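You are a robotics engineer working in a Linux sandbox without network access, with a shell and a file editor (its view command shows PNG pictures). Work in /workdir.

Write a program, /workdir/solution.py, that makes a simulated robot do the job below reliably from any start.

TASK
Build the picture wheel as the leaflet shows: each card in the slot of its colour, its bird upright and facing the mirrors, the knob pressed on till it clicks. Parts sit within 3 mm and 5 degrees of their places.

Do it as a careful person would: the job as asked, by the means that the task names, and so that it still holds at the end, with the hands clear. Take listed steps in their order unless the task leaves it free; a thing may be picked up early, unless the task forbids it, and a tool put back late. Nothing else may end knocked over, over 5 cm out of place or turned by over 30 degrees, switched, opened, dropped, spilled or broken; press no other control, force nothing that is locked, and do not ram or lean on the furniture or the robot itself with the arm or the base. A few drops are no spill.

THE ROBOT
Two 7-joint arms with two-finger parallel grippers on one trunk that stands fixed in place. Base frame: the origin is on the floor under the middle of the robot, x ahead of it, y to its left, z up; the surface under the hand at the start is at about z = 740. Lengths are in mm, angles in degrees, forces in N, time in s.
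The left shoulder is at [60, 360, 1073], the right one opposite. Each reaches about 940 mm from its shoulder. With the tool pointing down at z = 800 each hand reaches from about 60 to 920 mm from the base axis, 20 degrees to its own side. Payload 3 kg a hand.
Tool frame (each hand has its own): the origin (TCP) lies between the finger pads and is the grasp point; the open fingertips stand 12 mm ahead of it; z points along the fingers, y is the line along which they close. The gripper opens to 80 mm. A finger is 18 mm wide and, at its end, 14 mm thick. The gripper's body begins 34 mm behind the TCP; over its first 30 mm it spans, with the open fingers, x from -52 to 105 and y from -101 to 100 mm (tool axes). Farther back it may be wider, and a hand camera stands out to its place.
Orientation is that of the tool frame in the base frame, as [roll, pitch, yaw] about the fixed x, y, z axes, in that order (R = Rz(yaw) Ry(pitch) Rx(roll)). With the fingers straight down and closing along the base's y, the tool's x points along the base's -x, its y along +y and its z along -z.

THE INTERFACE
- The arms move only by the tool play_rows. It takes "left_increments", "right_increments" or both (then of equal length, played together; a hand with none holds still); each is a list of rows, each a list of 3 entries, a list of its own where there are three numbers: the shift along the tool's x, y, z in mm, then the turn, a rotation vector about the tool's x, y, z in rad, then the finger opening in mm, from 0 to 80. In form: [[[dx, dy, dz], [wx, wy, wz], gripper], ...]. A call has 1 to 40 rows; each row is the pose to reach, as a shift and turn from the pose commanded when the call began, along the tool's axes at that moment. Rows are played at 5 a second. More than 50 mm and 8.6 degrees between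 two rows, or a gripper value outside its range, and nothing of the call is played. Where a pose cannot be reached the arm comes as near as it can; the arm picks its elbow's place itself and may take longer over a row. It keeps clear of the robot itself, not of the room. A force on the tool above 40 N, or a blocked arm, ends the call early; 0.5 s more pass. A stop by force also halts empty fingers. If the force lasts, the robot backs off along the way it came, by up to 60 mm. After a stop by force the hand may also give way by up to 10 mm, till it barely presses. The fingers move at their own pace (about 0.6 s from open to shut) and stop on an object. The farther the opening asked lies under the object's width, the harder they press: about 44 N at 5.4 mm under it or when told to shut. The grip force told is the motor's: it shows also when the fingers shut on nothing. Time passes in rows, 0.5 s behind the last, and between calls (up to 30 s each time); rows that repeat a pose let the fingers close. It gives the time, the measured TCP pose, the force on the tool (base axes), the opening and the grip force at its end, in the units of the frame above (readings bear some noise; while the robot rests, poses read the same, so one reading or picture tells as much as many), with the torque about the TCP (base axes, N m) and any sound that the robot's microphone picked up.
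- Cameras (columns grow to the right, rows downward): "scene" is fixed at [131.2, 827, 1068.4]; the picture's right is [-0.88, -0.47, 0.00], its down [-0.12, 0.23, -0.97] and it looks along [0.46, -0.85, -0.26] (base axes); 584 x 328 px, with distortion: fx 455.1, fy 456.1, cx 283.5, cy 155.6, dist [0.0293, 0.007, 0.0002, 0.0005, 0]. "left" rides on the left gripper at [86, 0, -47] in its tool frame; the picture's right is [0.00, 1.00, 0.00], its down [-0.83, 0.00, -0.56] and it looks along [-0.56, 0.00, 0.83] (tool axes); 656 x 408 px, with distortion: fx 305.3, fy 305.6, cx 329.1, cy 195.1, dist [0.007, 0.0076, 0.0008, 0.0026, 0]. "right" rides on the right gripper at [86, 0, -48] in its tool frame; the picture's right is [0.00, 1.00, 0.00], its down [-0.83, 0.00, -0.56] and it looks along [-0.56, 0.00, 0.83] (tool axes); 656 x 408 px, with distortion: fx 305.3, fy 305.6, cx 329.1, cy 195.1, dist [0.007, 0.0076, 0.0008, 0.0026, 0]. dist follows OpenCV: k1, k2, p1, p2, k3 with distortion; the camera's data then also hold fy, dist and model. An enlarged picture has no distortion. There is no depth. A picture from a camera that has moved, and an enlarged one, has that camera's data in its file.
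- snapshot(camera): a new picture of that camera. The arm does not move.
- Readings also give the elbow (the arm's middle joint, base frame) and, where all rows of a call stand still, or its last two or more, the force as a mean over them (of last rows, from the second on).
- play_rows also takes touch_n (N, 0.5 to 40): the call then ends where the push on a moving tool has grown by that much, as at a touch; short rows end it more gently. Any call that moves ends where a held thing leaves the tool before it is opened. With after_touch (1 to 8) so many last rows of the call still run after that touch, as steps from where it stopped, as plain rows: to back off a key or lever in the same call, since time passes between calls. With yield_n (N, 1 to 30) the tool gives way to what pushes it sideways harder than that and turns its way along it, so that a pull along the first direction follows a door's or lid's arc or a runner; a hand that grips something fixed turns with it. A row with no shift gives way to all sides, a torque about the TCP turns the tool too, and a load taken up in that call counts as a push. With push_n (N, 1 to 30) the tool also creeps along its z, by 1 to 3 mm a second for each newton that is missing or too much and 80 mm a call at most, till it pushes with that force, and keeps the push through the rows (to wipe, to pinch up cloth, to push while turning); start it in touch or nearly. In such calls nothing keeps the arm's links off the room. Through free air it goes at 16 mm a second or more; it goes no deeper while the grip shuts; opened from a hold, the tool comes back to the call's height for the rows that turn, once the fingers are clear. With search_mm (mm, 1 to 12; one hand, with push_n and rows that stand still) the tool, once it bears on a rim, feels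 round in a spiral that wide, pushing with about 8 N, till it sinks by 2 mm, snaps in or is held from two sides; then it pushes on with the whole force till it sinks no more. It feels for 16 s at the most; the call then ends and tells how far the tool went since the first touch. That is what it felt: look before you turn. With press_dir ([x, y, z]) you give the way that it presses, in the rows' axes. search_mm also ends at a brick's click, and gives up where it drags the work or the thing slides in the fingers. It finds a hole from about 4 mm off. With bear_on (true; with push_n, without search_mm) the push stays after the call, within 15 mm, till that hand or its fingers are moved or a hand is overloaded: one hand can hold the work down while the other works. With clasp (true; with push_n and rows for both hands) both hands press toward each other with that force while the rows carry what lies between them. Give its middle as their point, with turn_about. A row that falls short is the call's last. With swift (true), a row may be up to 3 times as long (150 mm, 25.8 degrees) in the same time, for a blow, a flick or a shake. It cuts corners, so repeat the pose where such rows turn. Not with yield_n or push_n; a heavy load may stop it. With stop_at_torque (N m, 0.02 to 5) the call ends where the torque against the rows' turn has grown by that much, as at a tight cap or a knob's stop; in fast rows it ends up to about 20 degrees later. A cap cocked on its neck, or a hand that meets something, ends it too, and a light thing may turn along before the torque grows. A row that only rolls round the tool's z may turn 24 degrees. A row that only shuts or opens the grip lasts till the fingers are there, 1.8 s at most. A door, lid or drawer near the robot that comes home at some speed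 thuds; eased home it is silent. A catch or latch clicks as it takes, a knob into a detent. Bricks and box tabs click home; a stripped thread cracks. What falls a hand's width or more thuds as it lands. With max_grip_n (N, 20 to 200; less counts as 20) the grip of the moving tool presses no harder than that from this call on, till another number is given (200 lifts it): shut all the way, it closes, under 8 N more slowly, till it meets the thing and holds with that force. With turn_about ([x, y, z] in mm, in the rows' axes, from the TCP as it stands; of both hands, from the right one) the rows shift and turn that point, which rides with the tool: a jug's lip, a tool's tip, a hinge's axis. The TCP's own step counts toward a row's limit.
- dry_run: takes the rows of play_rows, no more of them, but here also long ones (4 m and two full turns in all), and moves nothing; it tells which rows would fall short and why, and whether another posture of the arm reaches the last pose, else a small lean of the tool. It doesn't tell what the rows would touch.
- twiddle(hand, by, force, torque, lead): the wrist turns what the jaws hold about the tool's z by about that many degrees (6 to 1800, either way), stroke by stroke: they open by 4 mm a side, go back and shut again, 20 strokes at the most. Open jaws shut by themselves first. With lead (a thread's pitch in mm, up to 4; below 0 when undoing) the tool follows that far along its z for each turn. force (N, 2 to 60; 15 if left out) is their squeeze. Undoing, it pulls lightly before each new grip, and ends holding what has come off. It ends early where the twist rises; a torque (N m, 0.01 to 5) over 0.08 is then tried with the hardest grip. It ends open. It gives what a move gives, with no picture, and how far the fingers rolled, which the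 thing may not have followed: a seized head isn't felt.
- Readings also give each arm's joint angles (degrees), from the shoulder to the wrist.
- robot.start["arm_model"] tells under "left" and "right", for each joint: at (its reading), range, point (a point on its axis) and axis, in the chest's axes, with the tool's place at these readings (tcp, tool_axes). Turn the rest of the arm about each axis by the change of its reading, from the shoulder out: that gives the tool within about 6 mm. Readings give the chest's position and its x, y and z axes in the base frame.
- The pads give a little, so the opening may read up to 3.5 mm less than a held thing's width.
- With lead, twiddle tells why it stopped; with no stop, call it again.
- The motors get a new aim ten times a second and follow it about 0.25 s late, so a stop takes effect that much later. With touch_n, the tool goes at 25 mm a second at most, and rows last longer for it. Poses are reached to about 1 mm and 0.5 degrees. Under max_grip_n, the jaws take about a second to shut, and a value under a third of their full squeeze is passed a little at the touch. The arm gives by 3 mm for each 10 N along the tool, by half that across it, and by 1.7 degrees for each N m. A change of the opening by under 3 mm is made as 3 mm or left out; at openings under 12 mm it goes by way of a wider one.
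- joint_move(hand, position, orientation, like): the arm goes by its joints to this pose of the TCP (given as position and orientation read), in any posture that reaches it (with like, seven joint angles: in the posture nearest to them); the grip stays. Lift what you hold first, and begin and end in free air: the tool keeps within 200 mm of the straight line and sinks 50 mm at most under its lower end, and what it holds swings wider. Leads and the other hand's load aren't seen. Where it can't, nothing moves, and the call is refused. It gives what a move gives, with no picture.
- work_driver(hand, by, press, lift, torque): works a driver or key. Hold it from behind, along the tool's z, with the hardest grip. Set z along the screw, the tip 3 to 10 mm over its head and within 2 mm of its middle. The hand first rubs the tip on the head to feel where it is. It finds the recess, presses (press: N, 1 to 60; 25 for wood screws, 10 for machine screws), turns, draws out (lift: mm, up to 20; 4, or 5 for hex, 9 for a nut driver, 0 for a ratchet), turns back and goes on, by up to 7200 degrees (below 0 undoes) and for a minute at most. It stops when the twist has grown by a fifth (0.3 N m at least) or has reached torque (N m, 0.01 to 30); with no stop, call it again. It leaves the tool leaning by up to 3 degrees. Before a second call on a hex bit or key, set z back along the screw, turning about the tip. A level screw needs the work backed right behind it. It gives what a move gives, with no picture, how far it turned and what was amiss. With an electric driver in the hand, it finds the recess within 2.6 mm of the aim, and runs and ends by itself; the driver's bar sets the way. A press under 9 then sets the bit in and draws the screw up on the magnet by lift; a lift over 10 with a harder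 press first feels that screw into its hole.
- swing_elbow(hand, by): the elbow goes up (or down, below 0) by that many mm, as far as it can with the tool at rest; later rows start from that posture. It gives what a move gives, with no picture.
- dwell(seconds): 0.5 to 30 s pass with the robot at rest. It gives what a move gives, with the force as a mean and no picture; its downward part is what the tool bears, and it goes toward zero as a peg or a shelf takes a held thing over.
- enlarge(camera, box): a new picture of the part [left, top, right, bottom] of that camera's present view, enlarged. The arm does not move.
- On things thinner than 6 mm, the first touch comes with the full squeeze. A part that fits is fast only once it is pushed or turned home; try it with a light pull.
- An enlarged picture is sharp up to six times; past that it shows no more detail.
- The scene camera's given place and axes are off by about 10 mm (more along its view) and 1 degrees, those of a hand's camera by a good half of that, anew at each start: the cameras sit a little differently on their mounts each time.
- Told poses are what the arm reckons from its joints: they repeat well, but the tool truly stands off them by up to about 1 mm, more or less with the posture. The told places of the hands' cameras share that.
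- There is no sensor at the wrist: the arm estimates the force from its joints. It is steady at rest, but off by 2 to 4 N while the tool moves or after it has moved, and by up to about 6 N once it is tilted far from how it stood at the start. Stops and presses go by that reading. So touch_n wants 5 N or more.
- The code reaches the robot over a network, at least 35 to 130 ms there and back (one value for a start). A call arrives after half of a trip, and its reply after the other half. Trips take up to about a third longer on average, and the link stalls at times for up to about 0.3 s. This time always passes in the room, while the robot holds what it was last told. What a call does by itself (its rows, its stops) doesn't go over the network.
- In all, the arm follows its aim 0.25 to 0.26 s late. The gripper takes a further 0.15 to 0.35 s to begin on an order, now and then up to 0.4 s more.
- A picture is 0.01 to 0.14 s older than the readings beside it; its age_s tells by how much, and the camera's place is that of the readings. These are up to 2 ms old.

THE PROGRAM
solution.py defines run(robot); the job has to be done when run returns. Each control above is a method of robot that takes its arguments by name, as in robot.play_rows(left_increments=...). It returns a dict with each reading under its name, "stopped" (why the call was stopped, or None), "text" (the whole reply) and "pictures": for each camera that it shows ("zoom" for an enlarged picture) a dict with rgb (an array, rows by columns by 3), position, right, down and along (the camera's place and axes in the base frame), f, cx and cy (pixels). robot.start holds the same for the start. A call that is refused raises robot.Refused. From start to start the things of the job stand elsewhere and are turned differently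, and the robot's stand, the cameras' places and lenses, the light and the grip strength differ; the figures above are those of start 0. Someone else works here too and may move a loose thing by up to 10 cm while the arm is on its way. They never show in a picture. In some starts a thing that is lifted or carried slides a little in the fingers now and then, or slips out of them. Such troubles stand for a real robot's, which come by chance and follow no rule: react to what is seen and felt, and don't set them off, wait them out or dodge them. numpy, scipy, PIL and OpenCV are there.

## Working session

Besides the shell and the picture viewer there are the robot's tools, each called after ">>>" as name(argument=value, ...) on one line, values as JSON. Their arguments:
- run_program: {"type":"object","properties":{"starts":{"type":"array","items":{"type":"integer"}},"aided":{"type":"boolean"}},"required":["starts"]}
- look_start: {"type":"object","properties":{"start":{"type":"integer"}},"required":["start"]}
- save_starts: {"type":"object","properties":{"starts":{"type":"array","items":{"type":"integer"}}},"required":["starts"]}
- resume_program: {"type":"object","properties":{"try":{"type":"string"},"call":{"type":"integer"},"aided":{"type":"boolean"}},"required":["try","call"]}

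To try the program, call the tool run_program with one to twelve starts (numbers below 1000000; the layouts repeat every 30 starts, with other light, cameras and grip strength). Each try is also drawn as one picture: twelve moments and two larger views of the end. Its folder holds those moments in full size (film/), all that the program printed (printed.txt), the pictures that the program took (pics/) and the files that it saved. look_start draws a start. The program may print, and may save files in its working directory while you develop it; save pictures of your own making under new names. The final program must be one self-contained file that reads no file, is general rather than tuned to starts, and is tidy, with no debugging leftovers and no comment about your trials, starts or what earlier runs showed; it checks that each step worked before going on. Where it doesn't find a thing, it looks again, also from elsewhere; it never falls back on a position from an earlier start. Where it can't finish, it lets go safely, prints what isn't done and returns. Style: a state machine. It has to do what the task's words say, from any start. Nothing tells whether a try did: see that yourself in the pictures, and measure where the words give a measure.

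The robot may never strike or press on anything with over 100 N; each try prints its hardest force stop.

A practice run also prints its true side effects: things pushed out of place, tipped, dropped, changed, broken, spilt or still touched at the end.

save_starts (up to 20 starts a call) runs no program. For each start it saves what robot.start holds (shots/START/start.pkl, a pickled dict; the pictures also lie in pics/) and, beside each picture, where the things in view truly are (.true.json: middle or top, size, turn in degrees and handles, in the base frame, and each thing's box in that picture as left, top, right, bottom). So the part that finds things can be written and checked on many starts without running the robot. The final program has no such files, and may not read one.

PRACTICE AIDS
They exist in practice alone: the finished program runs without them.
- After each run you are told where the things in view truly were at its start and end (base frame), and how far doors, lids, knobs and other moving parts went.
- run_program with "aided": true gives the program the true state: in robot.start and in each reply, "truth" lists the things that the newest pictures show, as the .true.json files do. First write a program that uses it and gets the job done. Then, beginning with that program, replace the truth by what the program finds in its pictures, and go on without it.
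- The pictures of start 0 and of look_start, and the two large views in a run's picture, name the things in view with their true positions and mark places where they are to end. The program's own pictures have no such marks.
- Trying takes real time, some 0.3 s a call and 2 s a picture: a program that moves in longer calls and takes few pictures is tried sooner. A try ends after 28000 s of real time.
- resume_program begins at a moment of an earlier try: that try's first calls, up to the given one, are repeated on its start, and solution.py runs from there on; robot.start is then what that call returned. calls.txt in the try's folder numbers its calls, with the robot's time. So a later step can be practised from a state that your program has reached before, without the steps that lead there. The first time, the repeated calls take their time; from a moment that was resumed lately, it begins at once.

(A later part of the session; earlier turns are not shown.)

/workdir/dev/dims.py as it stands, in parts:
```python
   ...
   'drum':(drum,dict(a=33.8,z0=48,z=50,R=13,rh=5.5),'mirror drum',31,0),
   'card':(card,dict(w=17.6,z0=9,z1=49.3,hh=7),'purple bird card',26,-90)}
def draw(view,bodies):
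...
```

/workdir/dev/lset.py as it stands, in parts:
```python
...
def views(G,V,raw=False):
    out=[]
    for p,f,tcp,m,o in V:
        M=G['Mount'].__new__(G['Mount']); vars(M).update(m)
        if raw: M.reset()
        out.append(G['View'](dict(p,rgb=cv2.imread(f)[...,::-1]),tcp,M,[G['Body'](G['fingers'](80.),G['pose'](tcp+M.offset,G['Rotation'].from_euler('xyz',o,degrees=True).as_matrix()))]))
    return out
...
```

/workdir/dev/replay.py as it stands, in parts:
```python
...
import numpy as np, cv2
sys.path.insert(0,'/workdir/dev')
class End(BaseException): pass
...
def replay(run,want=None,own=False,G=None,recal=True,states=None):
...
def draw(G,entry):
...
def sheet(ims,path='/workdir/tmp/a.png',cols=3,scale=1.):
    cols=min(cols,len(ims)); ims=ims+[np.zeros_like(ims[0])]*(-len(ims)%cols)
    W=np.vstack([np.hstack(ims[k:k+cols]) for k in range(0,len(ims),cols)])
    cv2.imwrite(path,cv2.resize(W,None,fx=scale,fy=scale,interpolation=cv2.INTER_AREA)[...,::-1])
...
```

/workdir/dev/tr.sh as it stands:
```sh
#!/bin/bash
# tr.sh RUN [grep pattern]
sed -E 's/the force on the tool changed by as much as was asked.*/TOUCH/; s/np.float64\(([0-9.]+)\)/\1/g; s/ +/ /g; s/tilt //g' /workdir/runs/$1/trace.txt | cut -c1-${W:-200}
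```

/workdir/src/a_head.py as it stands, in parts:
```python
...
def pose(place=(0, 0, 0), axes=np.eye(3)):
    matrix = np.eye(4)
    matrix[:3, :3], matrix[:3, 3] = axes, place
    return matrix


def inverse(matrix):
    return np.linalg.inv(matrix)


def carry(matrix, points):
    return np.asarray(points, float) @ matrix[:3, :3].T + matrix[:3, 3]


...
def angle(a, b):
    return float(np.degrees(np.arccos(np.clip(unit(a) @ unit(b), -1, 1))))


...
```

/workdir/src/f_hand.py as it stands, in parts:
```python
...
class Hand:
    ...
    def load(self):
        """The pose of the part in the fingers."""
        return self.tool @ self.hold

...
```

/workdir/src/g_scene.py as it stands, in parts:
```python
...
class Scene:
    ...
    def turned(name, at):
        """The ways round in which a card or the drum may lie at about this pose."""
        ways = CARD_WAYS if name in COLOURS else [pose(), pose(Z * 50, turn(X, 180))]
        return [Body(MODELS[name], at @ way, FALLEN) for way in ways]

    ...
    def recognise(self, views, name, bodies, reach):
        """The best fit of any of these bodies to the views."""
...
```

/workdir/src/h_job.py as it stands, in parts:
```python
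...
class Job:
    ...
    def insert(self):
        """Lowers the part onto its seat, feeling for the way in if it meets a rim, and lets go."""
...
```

```bash
cd /workdir && W=170 dev/tr.sh 045_start401 | sed -n '88,200p' | grep -v -E "^\[(recover|locate|next_step)" | cut -c1-150 | head -90
```

```text
 INJECTED drop of orange at [566.2 123.8 920.9]
 LANDED ([537.0, 136.0, 798.0], 90, 64.0)
 TROUBLE the orange slipped out of the fingers #207 q [0.61]
[check orange] #209 t=338
 at seat orange q 0.11 off [ 0.4 -0.5 -0.2] lean 8.8 yaw -0.1 ERR [ 24.7 -13.7 13.5] 9/90 dyaw -131.6
 TROUBLE the orange is not on the wheel #212 q [0.14]
 measure orange False [ 549.7 -333.4 760. ] q 0.00
 measure orange False [ 498.6 -258.7 747.6] q 0.19
 measure orange True [560.2 125.4 798.5] ERR [-0. 1. 0.5] 90/90 dyaw -90.5 q 0.00
[grasp orange] #234 t=390
 grasp at right [535.2 133.4 809.6] yaw 63 lean 9 cost 111
 grasp at left [535.2 133.4 809.6] yaw 63 lean 9 cost 112
 lower left 0.0 F [0.7, -0.4, 1.8]
 took right 51.5 [1.2, -1.2, 0.0] [34.8, 49.0, 15.2, 84.2, -17.3, 57.3, -6.9]
[set_down orange] #241 t=403
 #244 right [496.5, -419.2, 845.3] F [-0.2, 1.3, 2.7] w 29.1 heard: thud | stopped in row 18 (right hand): the held thing left the tool; the commanded
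 TROUBLE the right hand did not get where it should #244 q [0.96]
[set_down orange] #244 t=411
 TROUBLE the orange slipped out of the fingers #245 q [0.96]
 measure orange False [ 398.5 -132.5 747.6] q 0.21
 measure orange False [ 537.9 -211.8 747.6] q 0.17
 measure orange False [ 540.2 -202.4 745.8] q 0.17
 measure orange False [ 522.5 -428.8 747.6] q 0.00
 measure orange False [ 523.4 -429. 747.6] q 0.00
 measure orange False [564.4 63.4 747.6] q 0.00
 measure orange True [ 545.2 -164.6 768.9] ERR [ 49.1 233.5 27.9] 90/90 dyaw 14.5 q 0.21
[grasp orange] #287 t=495
 grasp at right [ 538. -194. 783.2] yaw -95 lean 19 cost 99
 grasp at left [ 538.6 -186.1 783.1] yaw -95 lean 19 cost 79
 elbow left [37.2, -13.5, -35.9, 146.6, -11.4, 44.8, -79.6] -> [2.2, -11.0, -0.5, 146.8, -0.2, 44.2, -88.0]
 TROUBLE the orange is not where it was #292 q [0.07]
 measure orange True [ 545.6 -168.4 765.9] ERR [ 49.6 229.6 24.7] 90/90 dyaw -165.5 q 0.00
[grasp orange] #299 t=522
 TROUBLE there is no way to take the orange #299 q [0.0]
 measure yellow True [ 546.4 -304.6 748.2] ERR [-0.5 1.3 0.2] 0/0 dyaw -0.5 q 0.99
[grasp yellow] #305 t=538
 grasp at right [ 546.6 -304.7 795.2] yaw 85 lean 0 cost 0
 lower left -0.0 F [-0.1, -1.6, 0.8]
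 took right 2.3 [-0.1, -1.7, 1.1] [7.0, 21.8, -0.4, 138.5, 0.9, 19.7, -79.9]
[aim yellow] #311 t=547
 INJECTED drop of yellow at [565.6 69.6 921. ]
 LANDED ([566.0, 82.0, 821.0], 2, -112.0)
 TROUBLE the yellow slipped out of the fingers #314 q [0.86]
[check yellow] #316 t=555
 at seat yellow q 0.66 off [ 2.9 -7.4 6.7] lean 0.6 yaw 0.6 ERR [ 0.2 -4.1 -2.7] 1/0 dyaw -0.0
[grasp yellow] #320 t=563
 grasp at right [566.1 77.8 839.3] yaw 68 lean 1 cost 0
 lower left -0.0 F [0.4, 0.0, 1.6]
 took right 3.1 [0.4, 0.0, 1.6] [33.3, 38.1, 8.6, 99.6, -8.4, 42.4, -22.2]
[inspect_card yellow] #327 t=573
 load moved 2.5 hold [-5.6 0.3 44.6] lean 0.2 REL [ 2.3 0.5 -0.5] q [1.0]
[aim yellow] #330 t=576
 load moved 1.2 hold [-4.8 0.4 43.8] lean 0.2 REL [ 0.1 0.2 -0.7] q [0.97, 0.91]
[insert yellow] #333 t=578
 lower left -0.4 F [0.4, -0.1, 1.3]
 lower left 0.4 F [-0.3, -0.1, 1.9]
[check yellow] #341 t=590
 at seat yellow q 0.93 off [-0.3 0.5 -0.1] lean 0.3 yaw -0.7 ERR [-0.1 1.5 -0.5] 0/1 dyaw -0.4
 measure green True [ 489.5 -138. 747.4] ERR [-0.2 1. -0.6] 1/0 dyaw 0.3 q 0.99
[grasp green] #348 t=598
 grasp at right [ 490.1 -137.9 794.4] yaw 85 lean 1 cost 0
 lower left -0.3 F [0.3, 0.0, 0.8]
 took right 3.1 [0.6, 0.1, 0.8] [32.5, 21.4, -4.4, 139.2, 4.9, 20.1, -62.0]
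[aim green] #354 t=607
 #355 right [519.4, -9.2, 919.5] F [-0.4, -2.0, 0.7] w 9.9 heard: thud
 INJECTED drop of green at [519.4 -9.2 919.5]
 LANDED ([493.0, -12.0, 741.0], 90, -134.0)
 TROUBLE the green slipped out of the fingers #357 q [0.83]
[check green] #359 t=614
 at seat green q 0.01 off [-0.1 0.1 -0. ] lean 5.7 yaw -0.5 ERR [35.8 41.1 70.4] 6/90 dyaw -24.2
 TROUBLE the green is not on the wheel #362 q [0.08]
 measure green True [474.4 7.1 741.2] ERR [ 0.2 1.1 -0.2] 91/90 dyaw -22.8 q 0.00
[grasp green] #372 t=632
 grasp at right [501. -18.5 752. ] yaw -44 lean 43 cost 142
 grasp at left [501. -18.5 752. ] yaw -44 lean 43 cost 141
 #378 right [504.0, -21.0, 755.0] F [0.8, -1.4, 1.6] w 54.1 stopped in row 9 (right hand): TOUCH
 #379 right [503.8, -20.9, 755.1] F [0.6, -1.0, 1.8] w 54.1 stopped in row 2 (right hand): TOUCH
 lower left 4.0 F [0.6, -1.0, 1.8]
 TROUBLE the fingers met something on their way to the green #379 q [1.0]
 measure green True [511.9 -29. 741. ] ERR [0.1 1. 0.3] 89/90 dyaw -16.1 q 0.00
[grasp green] #383 t=654
 grasp at right [491.3 -13.1 752.7] yaw -134 lean 42 cost 167
 grasp at left [491.3 -13.1 752.7] yaw -134 lean 42 cost 133
 elbow left [42.0, -14.4, -40.9, 146.5, -13.2, 45.1, -78.3] -> [2.2, -11.0, -0.6, 146.9, 0.0, 44.0, -88.0]
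 #392 left [489.4, -17.0, 755.6] F [0.9, -1.3, -1.6] w 66.3 stopped in row 9 (left hand): TOUCH
 #393 left [489.5, -17.1, 755.6] F [1.7, -0.9, -0.5] w 66.0 stopped in row 2 (left hand): TOUCH
 lower left 4.1 F [1.7, -0.9, -0.5]
 TROUBLE the fingers met something on their way to the green #393 q [1.0]
 elbow right [16.9, -26.3, -32.7, 146.3, -16.4, 57.4, -4.2] -> [-16.9, -22.2, -0.3, 146.8, 0.0, 55.6, -17.4]
 elbow right [9.7, 8.3, 33.3, 132.0, -7.0, 41.0, 56.2] -> [31.6, 7.2, 11.5, 131.9, -2.2, 40.9, 52.8]
```

```bash
cd /workdir && cat src/d_fit.py; sed -n 30,200p dev/replay.py | cut -c1-220; cat dev/hooks.py | cut -c1-200 | head -90
```

```text
# ---------------------------------------------------------------- fitting outlines to pictures

EDGE_DOUBT = 0.0006  # blur and glare make an outline look wider or narrower by about this angle (rad)


class Mount:
    """Where a camera sits on its hand, and how that hand's readings lie in the common frame."""

    def __init__(self, picture, tcp):
        self.told = camera_axes(picture).T @ (np.asarray(picture["position"]) - tcp)
        self.reset()

    def reset(self):
        self.place, self.axes, self.offset = self.told, np.eye(3), np.zeros(3)


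def camera_axes(picture):
    left, _, right = np.linalg.svd(np.column_stack([picture[k] for k in ("right", "down", "along")]))
    return left @ right


class View:
    """An undistorted picture with its camera; hidden lists the bodies known to stand in the way."""

    def __init__(self, picture, tcp, mount, hidden=()):
        self.rgb = cv2.GaussianBlur(np.asarray(picture["rgb"], np.float32), (0, 0), 0.6)
        self.f, self.middle = picture["f"], np.array([picture["cx"], picture["cy"]])
        self.told, self.tcp, self.mount, self.hidden = camera_axes(picture), np.asarray(tcp, float), mount, list(hidden)
        self.size = np.array(self.rgb.shape[1::-1])
        self.error = np.zeros(6)

    @property
    def place(self):
        return self.tcp + self.mount.offset + self.told @ self.mount.place + self.error[:3]

    @property
    def axes(self):
        return Rotation.from_rotvec(self.error[3:]).as_matrix() @ self.told @ self.mount.axes

    def project(self, points):
        local = (np.asarray(points, float) - self.place) @ self.axes
        return self.middle + self.f * local[..., :2] / np.maximum(local[..., 2:], 1.0)

    def rays(self, pixels):
        flat = (np.asarray(pixels, float) - self.middle) / self.f
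        return np.concatenate([flat, np.ones_like(flat[..., :1])], -1) @ self.axes.T

    def on_level(self, pixels, z):
        rays = self.rays(pixels)
        return self.place + rays * (z - self.place[2]) / np.minimum(rays[..., 2:], -1e-3)

    def scale(self, point):
        """Pixels to the millimetre at a point."""
        return self.f / max((point - self.place) @ self.axes[:, 2], 20.0)

    def shows(self, pixels, margin=3):
        return np.all((pixels >= margin) & (pixels <= self.size - 1 - margin), axis=-1)

    def colours(self, pixels):
        grid = np.asarray(pixels, np.float32)
        rows = grid.reshape(grid.shape[0], -1, 2)
        found = cv2.remap(self.rgb, rows, None, cv2.INTER_LINEAR, borderMode=cv2.BORDER_REPLICATE)
        return found.reshape(grid.shape[:-1] + (3,))


class Body:
    """Shapes at a pose. slack says how far that may be off: mm along and degrees about its axes."""

    def __init__(self, shapes, at, slack=(0,) * 6):
        self.shapes, self.pose, self.slack = shapes, np.array(at, float), np.array(slack, float)
        self.quality, self.support = 0.0, 0

    @property
    def place(self):
        return self.pose[:3, 3]


def unhidden(eye, points, bodies, but=None):
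    """Which points an eye sees past the solids of these bodies."""
    seen = np.ones(len(points), bool)
    lengths = np.linalg.norm(points - eye, axis=1)
    reach = 1 - 0.8 / lengths
    for body in bodies:
        back = inverse(body.pose)
        start = carry(back, eye)
        rays = carry(back, points) - start
        centres = np.array([shape.centre for shape in body.shapes]) - start
        misses = np.sum(centres ** 2, axis=1) - np.max((rays @ centres.T / lengths[:, None]) ** 2, axis=0, initial=0)
        for shape, miss in zip(body.shapes, misses):
            if shape is but or shape.planes is None or miss > shape.radius ** 2:
                continue
            rate = rays @ shape.planes[:, :3].T
            cut = -(shape.planes[:, :3] @ start + shape.planes[:, 3]) / np.where(np.abs(rate) < 1e-9, 1e-9, rate)
            enter = np.where(rate < -1e-9, cut, 0.0).max(axis=1)
            leave = np.where(rate >= -1e-9, cut, np.inf).min(axis=1)
            seen &= ~((enter < leave) & (enter < reach))
    return seen


def outline(view, body, others):
    """Samples of a body's visible outline: for each shape its points, pixels and outward normals."""
    eye, found = view.place, []
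    glancing = 79 < angle(body.pose[:3, 0], eye - body.place) < 90
    for shape in body.shapes:
        if shape.mark is None or shape.glancing == (not glancing):
            continue
        points = carry(body.pose, shape.points)
        if ((points - eye) @ view.axes[:, 2]).min() < 15:
            continue
        if shape.facing is not None and angle(body.pose[:3, :3] @ shape.facing, eye - points[0]) > 80:
            continue
        pixels = view.project(points)
        starts = cv2.convexHull(pixels.astype(np.float32), returnPoints=False)[:, 0]
        ends = np.roll(starts, -1)
        sides = pixels[ends] - pixels[starts]
        lengths = np.linalg.norm(sides, axis=1) + 1e-9
        count = int(np.clip(lengths.sum() / 5, 20, 120))
        cuts = np.maximum(np.round(lengths / lengths.sum() * count), lengths > 2.5).astype(int)
        if cuts.sum() < 16:
            cuts = np.maximum(cuts, 1)
        side = np.repeat(np.arange(len(starts)), cuts)
        share = np.concatenate([(np.arange(n) + 0.5) / n for n in cuts if n])[:, None]
        samples = points[starts[side]] * (1 - share) + points[ends[side]] * share
        normals = sides[side][:, ::-1] * (1, -1) / lengths[side, None]
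        spots = view.project(samples)
        normals *= np.sign(np.sum(normals * (spots - pixels.mean(axis=0)), axis=1))[:, None]
        keep = view.shows(spots)
        keep[keep] = unhidden(eye, samples[keep], [body] + others + view.hidden, but=shape)
        if keep.any():
            found.append((shape, samples[keep], spots[keep], normals[keep]))
    return found


def edge_profiles(view, mark, spots, normals, reach):
    """Along each normal, from -reach to reach: how well the colours on both sides fit, and the slope."""
    steps = np.arange(-reach - 5, reach + 6)
    grid = spots[:, None] + normals[:, None] * steps[None, :, None]
    aside = 1.3 * normals[:, None, ::-1] * (1, -1)
    colours = (view.colours(grid) + view.colours(grid + aside) + view.colours(grid - aside)) / 3
    if mark == "any":
        contrast = 4 * np.linalg.norm(logs(colours[:, 2:-6]) - logs(colours[:, 6:-2]), axis=2)
    else:
        level = cue(mark, colours)
        contrast = level[:, 2:-6] - level[:, 6:-2]
        if mark.endswith(COLOURS):  # glare from a bright ground washes out the colour next to the edge
            contrast = np.maximum(contrast, 0.7 * (level[:, :-8] - level[:, 8:]))
    slope = np.linalg.norm(colours[:, 3:-5] - colours[:, 5:-3], axis=2)
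    return np.clip(contrast, 0, 1) * view.shows(grid[:, 4:-4], 1), slope


def best_shift(view, samples, reach):
    """The shift in the picture, up to reach pixels, that lays an outline best on its edges."""
    levels = []
    for shape, _, spots, normals in samples:
        contrast, slope = edge_profiles(view, shape.mark, spots, normals, reach)
        levels.append(contrast * slope / (slope + 6))
    level = np.vstack(levels).astype(np.float32)
    normals = np.vstack([s[3] for s in samples])
    width = 2 * max(1, reach // 16) + 1
    level = cv2.blur(cv2.dilate(level, np.ones((1, width), np.uint8)), (width, 1))
    steps = np.linspace(-reach, reach, min(2 * reach + 1, 41))
    shifts = np.array([(u, v) for u in steps for v in steps if u * u + v * v <= reach * reach])
    index = np.round(normals @ shifts.T).astype(int) + reach + 1
    score = np.take_along_axis(level, index, axis=1).mean(axis=0)
    return shifts[np.argmax(score - 0.03 * np.sum(shifts ** 2, axis=1) / reach ** 2)]


def match_edges(view, samples, window, shift=(0, 0)):
    """For each sample the distance to the best edge within the window, and that edge's worth."""
    offsets, worths = [], []
    for shape, _, spots, normals in samples:
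        lead = normals @ np.asarray(shift, float)
        contrast, slope = edge_profiles(view, shape.mark, spots + normals * lead[:, None], normals, window)
        before, here, after = slope[:, :-2], slope[:, 1:-1], slope[:, 2:]
        worth = contrast[:, 1:-1] * here / (here + 6) * ((here >= before) & (here > after))
        steps = np.arange(-window, window + 1)
        best = np.argmax(worth * np.exp(-0.8 * (steps / window) ** 2), axis=1)
        rows = np.arange(len(best))
        bend = (2 * here - before - after)[rows, best]
        fine = np.clip(0.5 * (after - before)[rows, best] / np.maximum(bend, 1e-3), -0.5, 0.5)
        offsets.append(lead + steps[best] + fine)
        worths.append(worth[rows, best])
    return np.concatenate(offsets), np.concatenate(worths)


def fit(views, bodies, reach=5.0, among=(), loose=0.15, calibrate=None, rounds=6):
    """Moves the bodies, within their slack, till their outlines lie on the edges in all views.

    reach is how far to search at first (mm), among what else may hide them, loose how far each view's
    place may be off (one number, or one for each view). With calibrate, that mount is adjusted too.
    Each body gets its quality, the share of its outline that lies on an edge, and its support, the
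    number of such samples.
    """
    for view in views:
        view.error = np.zeros(6)
    degree = np.radians(1)
    spread = [body.slack * ((1,) * 3 + (degree,) * 3) for body in bodies]
    spread += [np.repeat((each, 0.04 * degree), 3) for each in np.broadcast_to(loose, len(views))]
    spread += [np.repeat((8.0, 1.2 * degree), 3) * (calibrate is not None)]
    moves = 6 * len(spread)
    spread += [[EDGE_DOUBT * view.f for view in views]] * len(bodies)
    spread = np.concatenate(spread) + 1e-7
    total = np.zeros(len(spread))
    for step in range(rounds + 1):
        jacobians, offsets, weights, bounds = [], [], [], []
        for b, body in enumerate(bodies):
            hits = counted = 0
            for v, view in enumerate(views):
                samples = outline(view, body, [other for other in (*bodies, *among) if other is not body])
                if not samples:
                    continue
                scale = view.scale(body.place)
                window = int(max(3, round(np.clip(0.5 * reach * scale, 4, 14) * 0.6 ** step)))
                shift = best_shift(view, samples, int(np.clip(reach * scale, 4, 90))) if step == 0 else (0, 0)
                offset, worth = match_edges(view, samples, window, shift)
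                bias = np.clip(np.median(offset), -1.5 * EDGE_DOUBT * view.f, 1.5 * EDGE_DOUBT * view.f)
                hits += np.sum((worth > 0.15) & (np.abs(offset - bias) < max(1.3, 0.2 * scale)))
                counted += len(offset)
                points, spots, normals = (np.vstack([s[k] for s in samples]) for k in (1, 2, 3))
                depth = (points - view.place) @ view.axes[:, 2]
                outward = np.sum(normals * (spots - view.middle), axis=1)
                pull = np.column_stack([view.f * normals, -outward]) @ view.axes.T / depth[:, None]
                swing = np.cross(points - view.place, pull)
                jacobian = np.zeros((len(points), len(spread)))
                jacobian[:, 6 * b:6 * b + 3] = pull @ body.pose[:3, :3]
                jacobian[:, 6 * b + 3:6 * b + 6] = np.cross(points - body.place, pull) @ body.pose[:3, :3]
                column = 6 * (len(bodies) + v)
                jacobian[:, column:column + 6] = -np.hstack([pull, swing])
                jacobian[:, moves - 6:moves] = -np.hstack([pull @ view.told, swing @ view.axes])
                jacobian[:, moves + b * len(views) + v] = 1
                jacobians.append(jacobian)
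                offsets.append(offset)
                weights.append(np.where(worth > 0.1, worth, 0) * min(1.0, 80 / len(offset)) * 2)
                bounds.append(np.full(len(offset), max(0.7, 0.25 * window, 0.08 * scale)))
            body.quality, body.support = hits / max(counted, 12), int(hits)
        if step == rounds or not jacobians:
            return bodies[0]
        jacobian = np.vstack(jacobians) * spread
        offset, weight, bound = np.concatenate(offsets), np.concatenate(weights), np.concatenate(bounds)
        robust = np.ones(len(offset)) if step == 0 else 1 / (1 + (offset / (3 * bound)) ** 2)
        for _ in range(5):
            weighted = jacobian.T * (weight * robust)
            change = np.linalg.solve(weighted @ jacobian + np.eye(len(spread)), weighted @ offset - total)
            robust = 1 / (1 + ((offset - jacobian @ change) / (2 * bound)) ** 2) ** 2
        total[:moves] += change[:moves]
        change = (change * spread)[:moves].reshape(-1, 6)
        for body, move in zip(bodies, change):
            body.pose = body.pose @ pose(move[:3], Rotation.from_rotvec(move[3:]).as_matrix())
        for view, move in zip(views, change[len(bodies):]):
            view.error += move
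        if calibrate is not None:
            calibrate.place = calibrate.place + change[-1, :3]
            calibrate.axes = calibrate.axes @ Rotation.from_rotvec(change[-1, 3:]).as_matrix()

                    s.n+=1; G['_SKEW'][0]-=1
                    if moved(L[s.n]): G['_JOB'].left.readings[0]=L[s.n][2]
                s.n+=1
                if s.n>s.hi or m=='enlarge' and kw['camera']!=L[s.n][1]['camera']: print('diverged (camera) at',s.n); raise End
                rep=L[s.n][2]
                if isinstance(rep,str): raise s.Refused(rep)
                rep=dict(rep)
                if m=='enlarge':
                    k=sum(1 for e in L[:s.n] if e[0]=='enlarge' and not isinstance(e[2],str))
                    rep['pictures']={'zoom':dict(rep['pictures']['zoom'],rgb=cv2.imread(fs[k])[...,::-1].copy())}
                return rep
            return call
    mounts=None
    for i,(n,state,snap) in enumerate(S):
        hi=S[i+1][0] if i+1<len(S) else len(L)-1
        if hi==n or not hasattr(G['Job'],state): continue
        if want and not any(n<c<=hi for c in want): continue
        if states and state not in states: continue
        r=R(); r.n,r.hi=n,hi; G['_SKEW'][0]=0; rec=G['_Rec'](r); G['_LOG'][:]=L[:n+1]
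        for k,e in enumerate(L[:n+1]):
            for t in (e[2].get('truth') or [] if isinstance(e[2],dict) else []): G['_TRUTH'][t['name']]=(t,k)
        j=G['_JOB']=G['_restore'](rec,copy.deepcopy(snap)); j.left.readings[0]=[e[2] for e in L[:n+1] if moved(e)][-1]
        if mounts:
            for h in (j.left,j.right): vars(h.mount).update(mounts[h.name])
        try: getattr(j,state)()
        except (End,G['Trouble']): pass
        if state=='survey' and recal and getattr(j,'calibrated',0): mounts={h.name:dict(vars(h.mount)) for h in (j.left,j.right)}
    return G
def draw(G,entry):
    n,views,bodies,q,among,errs=entry; out=[]
    for view,er in zip(views,errs):
        view.error=er; im=np.clip(view.rgb,0,255).astype(np.uint8).copy()
        for b in bodies:
            S=G['outline'](view,b,[o for o in bodies if o is not b]+among)
            if not S: continue
            off,w=G['match_edges'](view,S,3); tol=max(1.3,.2*view.scale(b.place))
            for p,o,ww in zip(np.vstack([s[2] for s in S]),off,w):
                cv2.circle(im,(int(p[0]*16),int(p[1]*16)),22,(0,255,0) if abs(o)<tol and ww>.15 else (255,0,255),-1,cv2.LINE_AA,4)
        cv2.putText(im,'#%d q %s'%(n,np.round(q,2)),(5,20),0,.6,(255,255,0),2); out.append(cv2.resize(im,(656,408)))
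    return out
def sheet(ims,path='/workdir/tmp/a.png',cols=3,scale=1.):
    cols=min(cols,len(ims)); ims=ims+[np.zeros_like(ims[0])]*(-len(ims)%cols)
    W=np.vstack([np.hstack(ims[k:k+cols]) for k in range(0,len(ims),cols)])
    cv2.imwrite(path,cv2.resize(W,None,fx=scale,fy=scale,interpolation=cv2.INTER_AREA)[...,::-1])
if __name__=='__main__':
    run=sys.argv[1]; calls=[int(a) for a in sys.argv[2:] if a.isdigit()]
    G=replay(run,calls,own='own' in sys.argv)
    ims=[]
    for c in calls:
        e=[f for f in G['_FITS'] if f[0]==c]
        if e: ims+=draw(G,e[-1])
    if ims: sheet(ims,scale=.8)


# ================= dev hooks (not part of the final program)
import pickle as _pk, time as _time, traceback as _tb
np.set_printoptions(precision=1, suppress=True, linewidth=200)
_TN = {'foot': 'walnut wheel foot', 'bearing': 'brass bearing', 'platter': 'slotted platter', 'drum': 'mirror drum', 'knob': 'ball knob'}
_LOG, _TRUTH, _OUT = [], {}, []
def _say(*a):
    _OUT.append(' '.join(str(x) for x in a))
    if globals().get('_LIVE'): print(_OUT[-1])
class _Rec:
    def __init__(s, r): s.r, s.start, s.Refused, s.clock = r, r.start, r.Refused, 0; _LOG.append(('start', {}, r.start))
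    def __getattr__(s, m):
        def call(**kw):
            try: rep = getattr(s.r, m)(**kw)
            except s.Refused as e:
                _LOG.append((m, kw, str(e))); _say('  REFUSED', e); raise
            lite = dict(rep)
            if 'pictures' in rep: lite['pictures'] = {k: {a: b for a, b in p.items() if a != 'rgb'} for k, p in rep['pictures'].items()}
            _LOG.append((m, kw, lite)); s.clock = rep.get('clock', s.clock)
            for t in rep.get('truth') or []: _TRUTH[t['name']] = (t, len(_LOG) - 1)
            if m != 'enlarge':
                extra = [l for l in rep['text'].split('\n') if not l.startswith(('left_', 'right_', 'chest', 'clock', 'stops so far')) and 'joints allow' not in l and l.strip()]
                if extra:
                    h = 'left' if 'left_increments' in kw else 'right'
                    _say('  #%d' % (len(_LOG) - 1), h, rep.get(h + '_position'), 'F', rep.get(h + '_wrist_force'), 'w', rep.get(h + '_grip_width'), ' | '.join(extra)[:200])
            return rep
        return call
def _vs(name, at):
    t, n = _TRUTH.get(_TN.get(name, name + ' bird card'), (None, 0))
    if t is None or n < len(_LOG) - 3: return ''
    mid = {'foot': 59.5, 'bearing': 0, 'platter': 14, 'drum': 31, 'knob': 0}.get(name, 26)
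    per = {'platter': 360, 'drum': 45}.get(name, 360); off = {'platter': 90, 'drum': 0}.get(name, -90)
    yaw = '' if name in ('foot', 'bearing', 'knob') else 'dyaw %.1f' % wrap(bearing_of(at[:3, 0]) - t['yaw'] - off, per)
    return 'ERR %s tilt %.0f/%s %s' % (carry(at, Z * mid) - t['centre'], angle(at[:3, 2], Z), t['tilt'], yaw)
def _wrap(cls, m, after):
    f = getattr(cls, m)
    def g(s, *a, **k):
        r = f(s, *a, **k); after(s, r, *a, **k); return r
    setattr(cls, m, g)
_wrap(Job, 'measure', lambda s, r, hand, name, rough: _say('  measure', name, r, s.scene.at[name][:3, 3] if r else rough[:3, 3], _vs(name, s.scene.at[name]) if r else '', 'q %.2f' % _LASTFIT[0][0].qua
def _rel(s):
    a, b = _TRUTH.get(_TN.get(s.name, s.name + ' bird card')), _TRUTH.get(_TN['foot'])
    if not a or not b: return ''
    mid = {'bearing': 0, 'platter': 14, 'drum': 31, 'knob': 0}.get(s.name, 26)
    return 'REL %s' % (carry(s.hand.load, Z * mid) - a[0]['centre'] - carry(s.scene.at['foot'], Z * 59.5) + b[0]['centre'])
_wrap(Job, 'refit_load', lambda s, r, *a, **k: _say('  load moved %.1f' % r, 'hold', s.hand.hold[:3, 3], 'lean %.1f' % angle(s.hand.hold[:3, 2], -Z), _rel(s), 'q', [round(float(b.quality), 2) for b in
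_wrap(Scene, 'seated_fit', lambda s, r, views, name: _say('  at seat', name, 'q %.2f' % r.quality, 'off', (inverse(s.seat(name)) @ r.pose)[:3, 3], 'lean %.1f' % angle(r.pose[:3, 2], Z), 'yaw %.1f' % w
_wrap(Job, 'calibrate', lambda s, r, hand: _say('  calibrated', hand.name, hand.eye[:3, 3], s.scene.at['foot'][:3, 3], _vs('foot', s.scene.at['foot']), 'q %.2f' % _LASTFIT[0][0].quality))
_wrap(Job, 'best_grasp', lambda s, r, h, n: r[1] is not None and _say('  grasp at', h.name, r[1][:3, 3], 'yaw %.0f' % wrap(yaw_of(r[1])), 'lean %.0f' % angle(r[1][:3, 2], -Z), 'cost %.0f' % r[0]))
_wrap(Job, 'best_meeting', lambda s, r: r and _say('  meeting: giver yaw %.0f lean %.0f, taker yaw %.0f lean %.0f' % (yaw_of(r[0]), angle(r[0][:3, 2], -Z), yaw_of(r[0] @ r[1]), angle((r[0] @ r[1])[:3,
_wrap(Job, 'take', lambda s, r, hand, *a: _say('  took', hand.name, hand.width, hand.read('wrist_force'), hand.read('joint angles')))
_wrap(Job, 'straighten', lambda s, r, c: _say('  straightened', c))
_wrap(Job, 'twist_drum', lambda s, r, by, back: _say('  twisted drum %.1f' % by))
_wrap(Hand, 'lower', lambda s, r, *a, **k: _say('  lower left %.1f' % r, 'F', s.read('wrist_force')))
_wrap(Hand, 'raise_elbow', lambda s, r, at: _say('  elbow', s.name, _LOG[-2][2].get(s.name + '_joint angles'), '->', s.read('joint angles')))
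_wrap(Hand, 'stay', lambda s, r, n, **k: 'push_n' in k and _say('  pushed', s.read('position'), s.read('wrist_force'), s.clicked))
_LASTFIT = [None]; _FITS = []
_fit = fit
def fit(views, bodies, *a, **k):
    r = _fit(views, bodies, *a, **k); _LASTFIT[0] = bodies
    if globals().get('_LIVE') and not __import__('os').environ.get('NOFITS'): _FITS.append((len(_LOG) - 1 - _SKEW[0], views, [Body(b.shapes, b.pose) for b in bodies], [b.quality for b in bodies], list
    return r
_fh = find_hole
def find_hole(view, centre):
    w, sc = _fh(view, centre); _say('  hole', w * 10, 'alpha %.0f score %.2f' % (angle(w, -Z), sc), _TRUTH.get('ball knob', ({},))[0].get('tilt')); return w, sc
_SNAPS = []; _DEFAULTS = dict(missed=None, rechecked=set(), blocked=[], in_doubt=False, order=list(ORDER))
import copy as _copy
def _snap(j):
    plain = lambda o, skip: {k: v for k, v in vars(o).items() if k not in skip}
    lf = j.scene.leaflet
    return _copy.deepcopy(dict(job=plain(j, ('state', 'left', 'right', 'hand', 'other', 'scene', 'views')), hand=j.hand.name, scene=plain(j.scene, ('leaflet', 'wheel_shapes')),
        leaflet=None if lf is None else (lf.shapes[0].points, lf.pose), hands={h.name: (plain(h, ('robot', 'readings', 'mount')), vars(h.mount)) for h in (j.left, j.right)}))
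def _restore(robot, d):
    j = Job.__new__(Job); readings = [robot.start]
    if not globals().get('_RESUMED_READING') is None and 'left_position' not in robot.start: readings = [_RESUMED_READING]
    for n, (hv, mv) in d['hands'].items():
        h = Hand.__new__(Hand); vars(h).update(hv); h.robot, h.readings = robot, readings; h.shoulder = np.array([60., 360 * h.side, 1073]); h.clicked = hv.get('clicked', False); h.stuck = hv.get('stu
    j.scene = Scene(); vars(j.scene).update(d['scene']); j.scene.set_built(j.scene.built)
    if d['leaflet']: j.scene.leaflet = Body([Shape(d['leaflet'][0])], d['leaflet'][1])
    vars(j).update(globals().get('_DEFAULTS', {})); vars(j).update(d['job']); j.views = []; j.hand = getattr(j, d['hand']); j.other = j.partner(j.hand)
    return j
def _state(m):
    f = getattr(Job, m)
    def g(s):
        _say('[%s %s] #%d t=%.0f' % (m, s.name, len(_LOG) - 1, s.left.robot.clock))
        _SNAPS.append((len(_LOG) - 1, m, _snap(s)))
        try: return f(s)
        except Trouble as e:
            _say('  TROUBLE', e, '#%d' % (len(_LOG) - 1), 'q', [round(float(b.quality), 2) for b in _LASTFIT[0] or []]); raise
```

```bash
cd /workdir && for d in runs/0{24,25,32,34,35,41,43}_*; do if grep -q "slipped" $d/printed.txt 2>/dev/null; then echo "$(basename $d): $(grep -v '^calls' $d/printed.txt | sed -E 's/^[a-z]+: //; s/ out of the fingers//' | uniq -c | sed -E 's/^ +1 //; s/^ +//' | tr '\n' ';' | cut -c1-230)"; fi; done; ls -d runs/0{24,25,32,34,35,41,43}_* | wc -l
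```

```text
025_start21: the drum slipped;The picture wheel is built.;
025_start9: the drum slipped;9 the drum is nowhere to be seen;Not done: drum, red, orange, yellow, green, teal, blue, purple, pink, knob;
032_start68: 2 the knob slipped;The picture wheel is built.;
032_start69: the bearing is not where it was;the blue slipped;The picture wheel is built.;
032_start74: the yellow slipped;the pink did not go in;9 it is no longer in its place;Not done: pink, knob;
034_start124: the platter slipped;The picture wheel is built.;
034_start147: the drum slipped;the red slipped;The picture wheel is built.;
035_start156: the platter slipped;the yellow slipped;there is no way to take the pink;the right hand did not get where it should;The picture wheel is built.;
035_start164: the drum slipped;the orange slipped;the blue is not where it was;the purple is not where it was;The picture wheel is built.;
035_start166: the red slipped;12 the right hand did not get where it should;Not done: knob;
041_start208: the platter slipped;the drum slipped;The picture wheel is built.;
043_start215: the teal slipped;8 the teal did not go in;Not done: teal, blue, purple, pink, knob;
043_start220: the blue slipped;The picture wheel is built.;
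84
```

```bash
cd /workdir && cat src/e_find.py | sed -n 1,75p; cat dev/pic.py; python - <<'E'
import pickle
L=pickle.load(open('runs/045_start401/rec.pkl','rb'))
print([i for i in range(245,288) if L[i][0]=='enlarge'])
E
```

```text
# ---------------------------------------------------------------- finding things in one picture

WORKSPACE = ((230.0, 1050.0), (-620.0, 620.0))
LEAFLET_WIDTH = 420.0
GOOD = 0.5


def stain(name, rgb):
    """How much each pixel, from 0 to 1, has the colour of the named thing."""
    if name in COLOURS:
        return cue(name, rgb)
    log = logs(rgb)
    warm, blue, light = log[..., 0] - log[..., 1], log[..., 2] - log[..., 1], rgb.max(axis=-1)
    table = (warm < 0.02) & (warm > -0.42) & (blue < 0.1) & (blue > -0.42) & (light < 240)
    usual, tint = (np.median(light[table]), np.median(blue[table])) if table.mean() > 0.03 else (120.0, -0.14)
    brass = (blue < -0.8) & (warm > 0.15) & (warm < 0.75)
    paper = (np.abs(warm - 0.04) < 0.1) & (np.abs(blue - tint - 0.09) < 0.11) & (light > 1.2 * usual)
    if name == "table":
        found = table & ~paper
    elif name == "paper":
        found = paper
    elif name == "foot":
        found = (warm > 0.3) & (warm < 0.85) & (blue > -0.85) & (blue < -0.15) & (light < 1.6 * usual)
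    elif name == "bearing":
        found = brass
    elif name == "knob":
        found = (warm > 0.8) & (blue > -0.6) & (blue < 0.15)
    else:
        found = (light < 1.15 * usual) & (warm > -0.02) & (warm < 0.4) & (blue > -0.28) & (blue < 0.3)
        found |= brass & (name == "drum")
    return found.astype(np.float32)


def from_above(view, picture, z, cell):
    """A one-channel picture laid onto a level: the map, where it is known, and its cells' places."""
    xs, ys = (np.arange(low, high, cell) for low, high in WORKSPACE)
    places = np.stack([*np.meshgrid(xs, ys, indexing="ij"), np.full((len(xs), len(ys)), z)], axis=-1)
    pixels = view.project(places).astype(np.float32)
    known = view.shows(pixels, 0) & ((places - view.place) @ view.axes[:, 2] > 20)
    return cv2.remap(picture, pixels, None, cv2.INTER_LINEAR) * known, known, places


def covered(view, bodies):
    """Marks the pixels that these bodies take up."""
    mask = np.zeros(view.rgb.shape[:2], np.uint8)
    for body in bodies:
        for shape in body.shapes:
            pixels = np.clip(view.project(carry(body.pose, shape.points)), -2e4, 2e4)
            cv2.fillConvexPoly(mask, cv2.convexHull(pixels.round().astype(np.int32)), 1)
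    return cv2.dilate(mask, np.ones((5, 5), np.uint8)) > 0


def without_specks(mask, size):
    return cv2.morphologyEx(mask, cv2.MORPH_OPEN, np.ones((size, size), np.uint8))


def disc_filter(radius):
    steps = np.arange(-int(radius) - 1, int(radius) + 2)
    kernel = (np.hypot(*np.meshgrid(steps, steps)) <= radius).astype(np.float32)
    return kernel / kernel.sum()


def spots_of(view, name, z, radius, count, where):
    """Places on a level where a round patch of the thing's colour stands out in the marked pixels, the best first."""
    cell = max(1.5, radius / 12)
    picture = stain(name, view.rgb) * where
    if name in COLOURS:
        picture = cv2.GaussianBlur(picture, (0, 0), 1.5)
    laid, _, places = from_above(view, picture, z, cell)
    inner, outer = (cv2.filter2D(laid, -1, disc_filter(radius * k / cell)) for k in (1, 1.4))
    score = inner - (1.96 * outer - inner) / 0.96
    found = []
    while len(found) < count and score.max() > (0.012 if name in COLOURS else 0.15):
        row, column = np.unravel_index(np.argmax(score), score.shape)
"""pic.py RUN calls.. -> tmp/a.png with the zoom pictures of these calls"""
import sys,pickle,glob,os,cv2,numpy as np
def pics(run):
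    L=pickle.load(open(f'/workdir/runs/{run}/rec.pkl','rb'))
    fs=sorted(glob.glob(f'/workdir/runs/{run}/pics/*_zoom.png'),key=lambda f:int(os.path.basename(f).split('_')[0]))
    idx=[i for i,e in enumerate(L) if e[0]=='enlarge' and not isinstance(e[2],str)]
    return dict(zip(idx,fs[len(fs)-len(idx):])),L
if __name__=='__main__':
    ims=[]
    for a in sys.argv[1:]:
        if '_' in a: P,_=pics(a); continue
        c=min(P,key=lambda k:abs(k-int(a))); im=cv2.resize(cv2.imread(P[c]),(656,408)); cv2.putText(im,str(c),(5,20),0,.6,(0,255,255),2); ims.append(im)
    cols=2 if len(ims) in (2,4) else min(3,len(ims)); ims+=[np.zeros_like(ims[0])]*(-len(ims)%cols)
    W=np.vstack([np.hstack(ims[k:k+cols]) for k in range(0,len(ims),cols)]); s=1 if cols<3 else .75
    cv2.imwrite('/workdir/tmp/a.png',cv2.resize(W,None,fx=s,fy=s,interpolation=cv2.INTER_AREA))
[249, 251, 253, 254, 255, 256, 257, 259, 261, 263, 265, 267, 269, 271, 273, 275, 277, 278, 279, 281, 283, 285, 287]
```

```bash
cd /workdir && python dev/pic.py 045_start401 249 253 256 257 271 273 275 277 279
```

```text
(no output)
```

View /workdir/tmp/a.png

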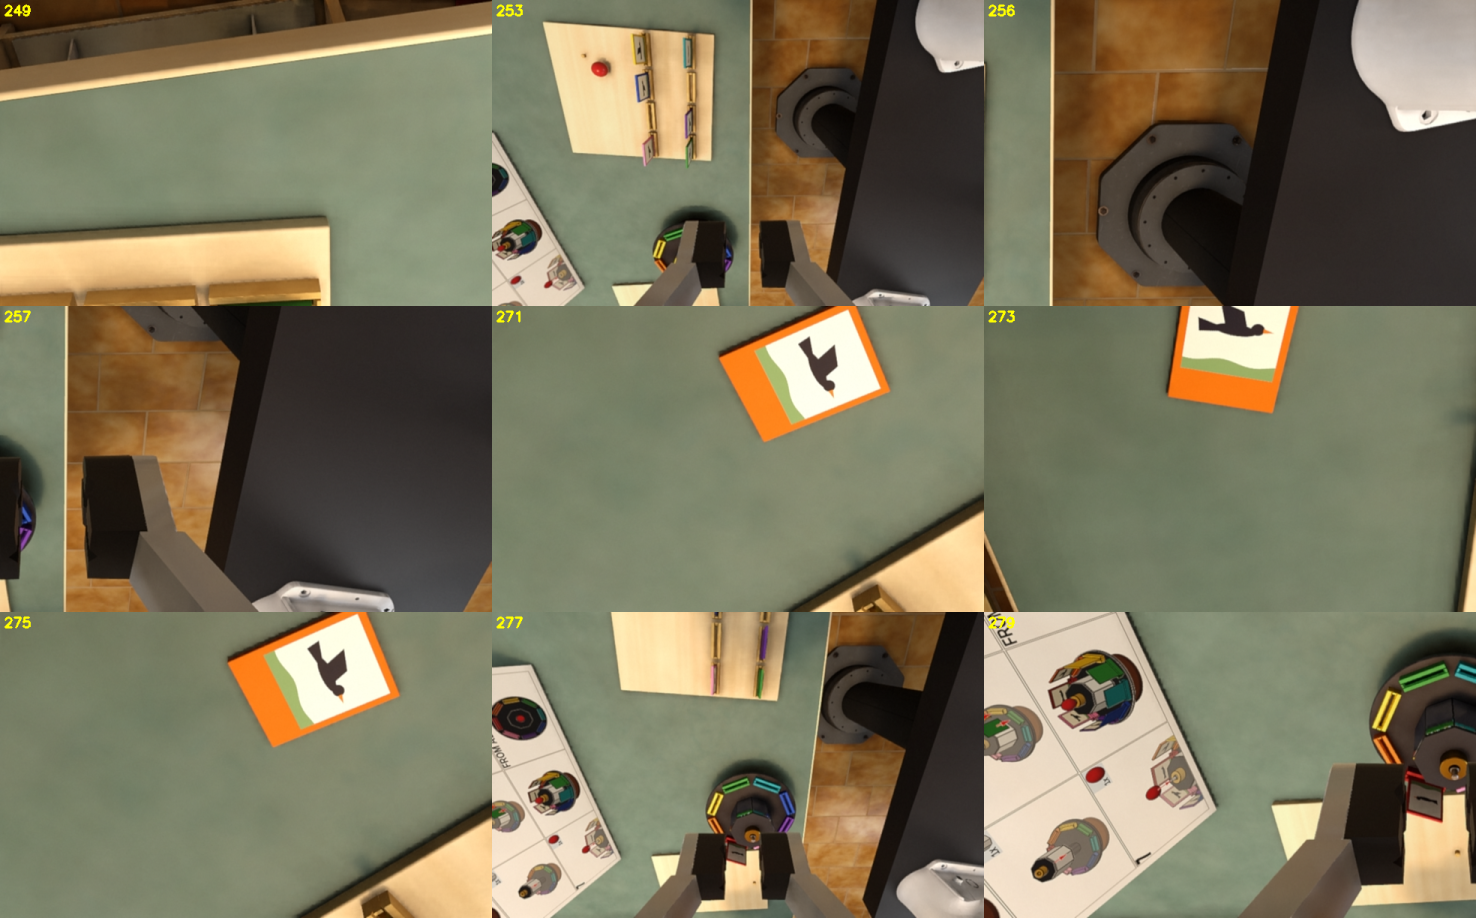

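```bash
cd /workdir && cat > tmp/t402.py <<'E'
import sys,numpy as np,pickle
sys.path.insert(0,'/workdir/dev'); sys.argv=sys.argv[:1]
import replay as rp
RUN='/workdir/runs/045_start402'
G=rp.replay(RUN,[396]); globals().update({k:v for k,v in G.items() if not k.startswith('__')})
j=G['_JOB']; views=G['_FITS'][-1][1]; h=j.hand
t=G['_TRUTH']['purple bird card']; print(t[0]['centre'],t[0]['tilt'],t[0]['yaw'],t[1], 'load',carry(h.load,Z*26), angle(h.load[:3,2],Z))
ims=[]
def tell(tag,b,vs=views):
    print(tag,'q %.2f'%b.quality,b.support,carry(b.pose,Z*26).round(1),'tilt %.0f'%angle(b.pose[:3,2],Z),'in tool',carry(inverse(h.tool)@b.pose,Z*26).round(1))
for w in j.scene.turned('purple',h.load):
    b=j.scene.recognise(views[1:],'purple',[w],14); tell('left only',b)
    b=j.scene.recognise(views,'purple',[b],6); tell('     both',b)
b=j.scene.recognise(views[1:],'purple',j.scene.turned('purple',h.load),14); b=j.scene.recognise(views,'purple',[b],6)
rp.sheet(rp.draw(G,G['_FITS'][-1]),cols=2)
E
python tmp/t402.py 2>&1 | tail -20
```

```text
[inspect_card purple] #393 t=0
  TROUBLE the picture of the purple card does not show #396 q [0.35]
[600.0, -93.0, 938.0] 155 0.0 396 load [599.4 -92.1 940.8] 25.199999999999978
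left only q 0.69 156 [600.2 -86.2 935.8] tilt 25 in tool [-6.1 -0.8 17.3]
     both q 0.55 173 [600.9 -96.3 937.4] tilt 31 in tool [-3.1 -1.4  7.5]
left only q 0.99 119 [600.3 -91.2 935.6] tilt 25 in tool [-3.7 -0.8 12.8]
     both q 0.57 178 [599.8 -91.  937.6] tilt 25 in tool [-5.6 -0.4 12.1]
left only q 0.99 221 [600.2 -90.9 935.6] tilt 156 in tool [-3.9 -0.8 13.1]
     both q 0.38 123 [599.8 -90.  940. ] tilt 155 in tool [-8.2 -0.4 12.1]
left only q 0.99 119 [600.3 -91.2 935.6] tilt 155 in tool [-3.8 -0.8 12.8]
     both q 0.48 157 [600.4 -95.1 935.6] tilt 155 in tool [-2.  -1.   9.3]
left only q 0.77 137 [ 595.5 -127.7  929.1] tilt 90 in tool [ 17.7   3.8 -17.4]
     both q 0.64 161 [ 595.5 -120.5  929.3] tilt 90 in tool [ 14.5   3.9 -11. ]
left only q 0.03 3 [606.2 -92.2 941.2] tilt 90 in tool [-8.3 -6.8  9.5]
     both q 0.16 48 [606.4 -92.3 941.1] tilt 90 in tool [-8.2 -7.   9.5]
left only q 0.77 141 [ 605.5 -128.3  929. ] tilt 90 in tool [ 18.   -6.1 -17.9]
     both q 0.64 161 [ 605.5 -119.8  929.3] tilt 90 in tool [ 14.1  -6.1 -10.4]
left only q 0.03 3 [606.2 -92.  941.2] tilt 90 in tool [-8.4 -6.8  9.7]
     both q 0.15 44 [606.4 -92.2 941. ] tilt 90 in tool [-8.2 -7.   9.7]
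```

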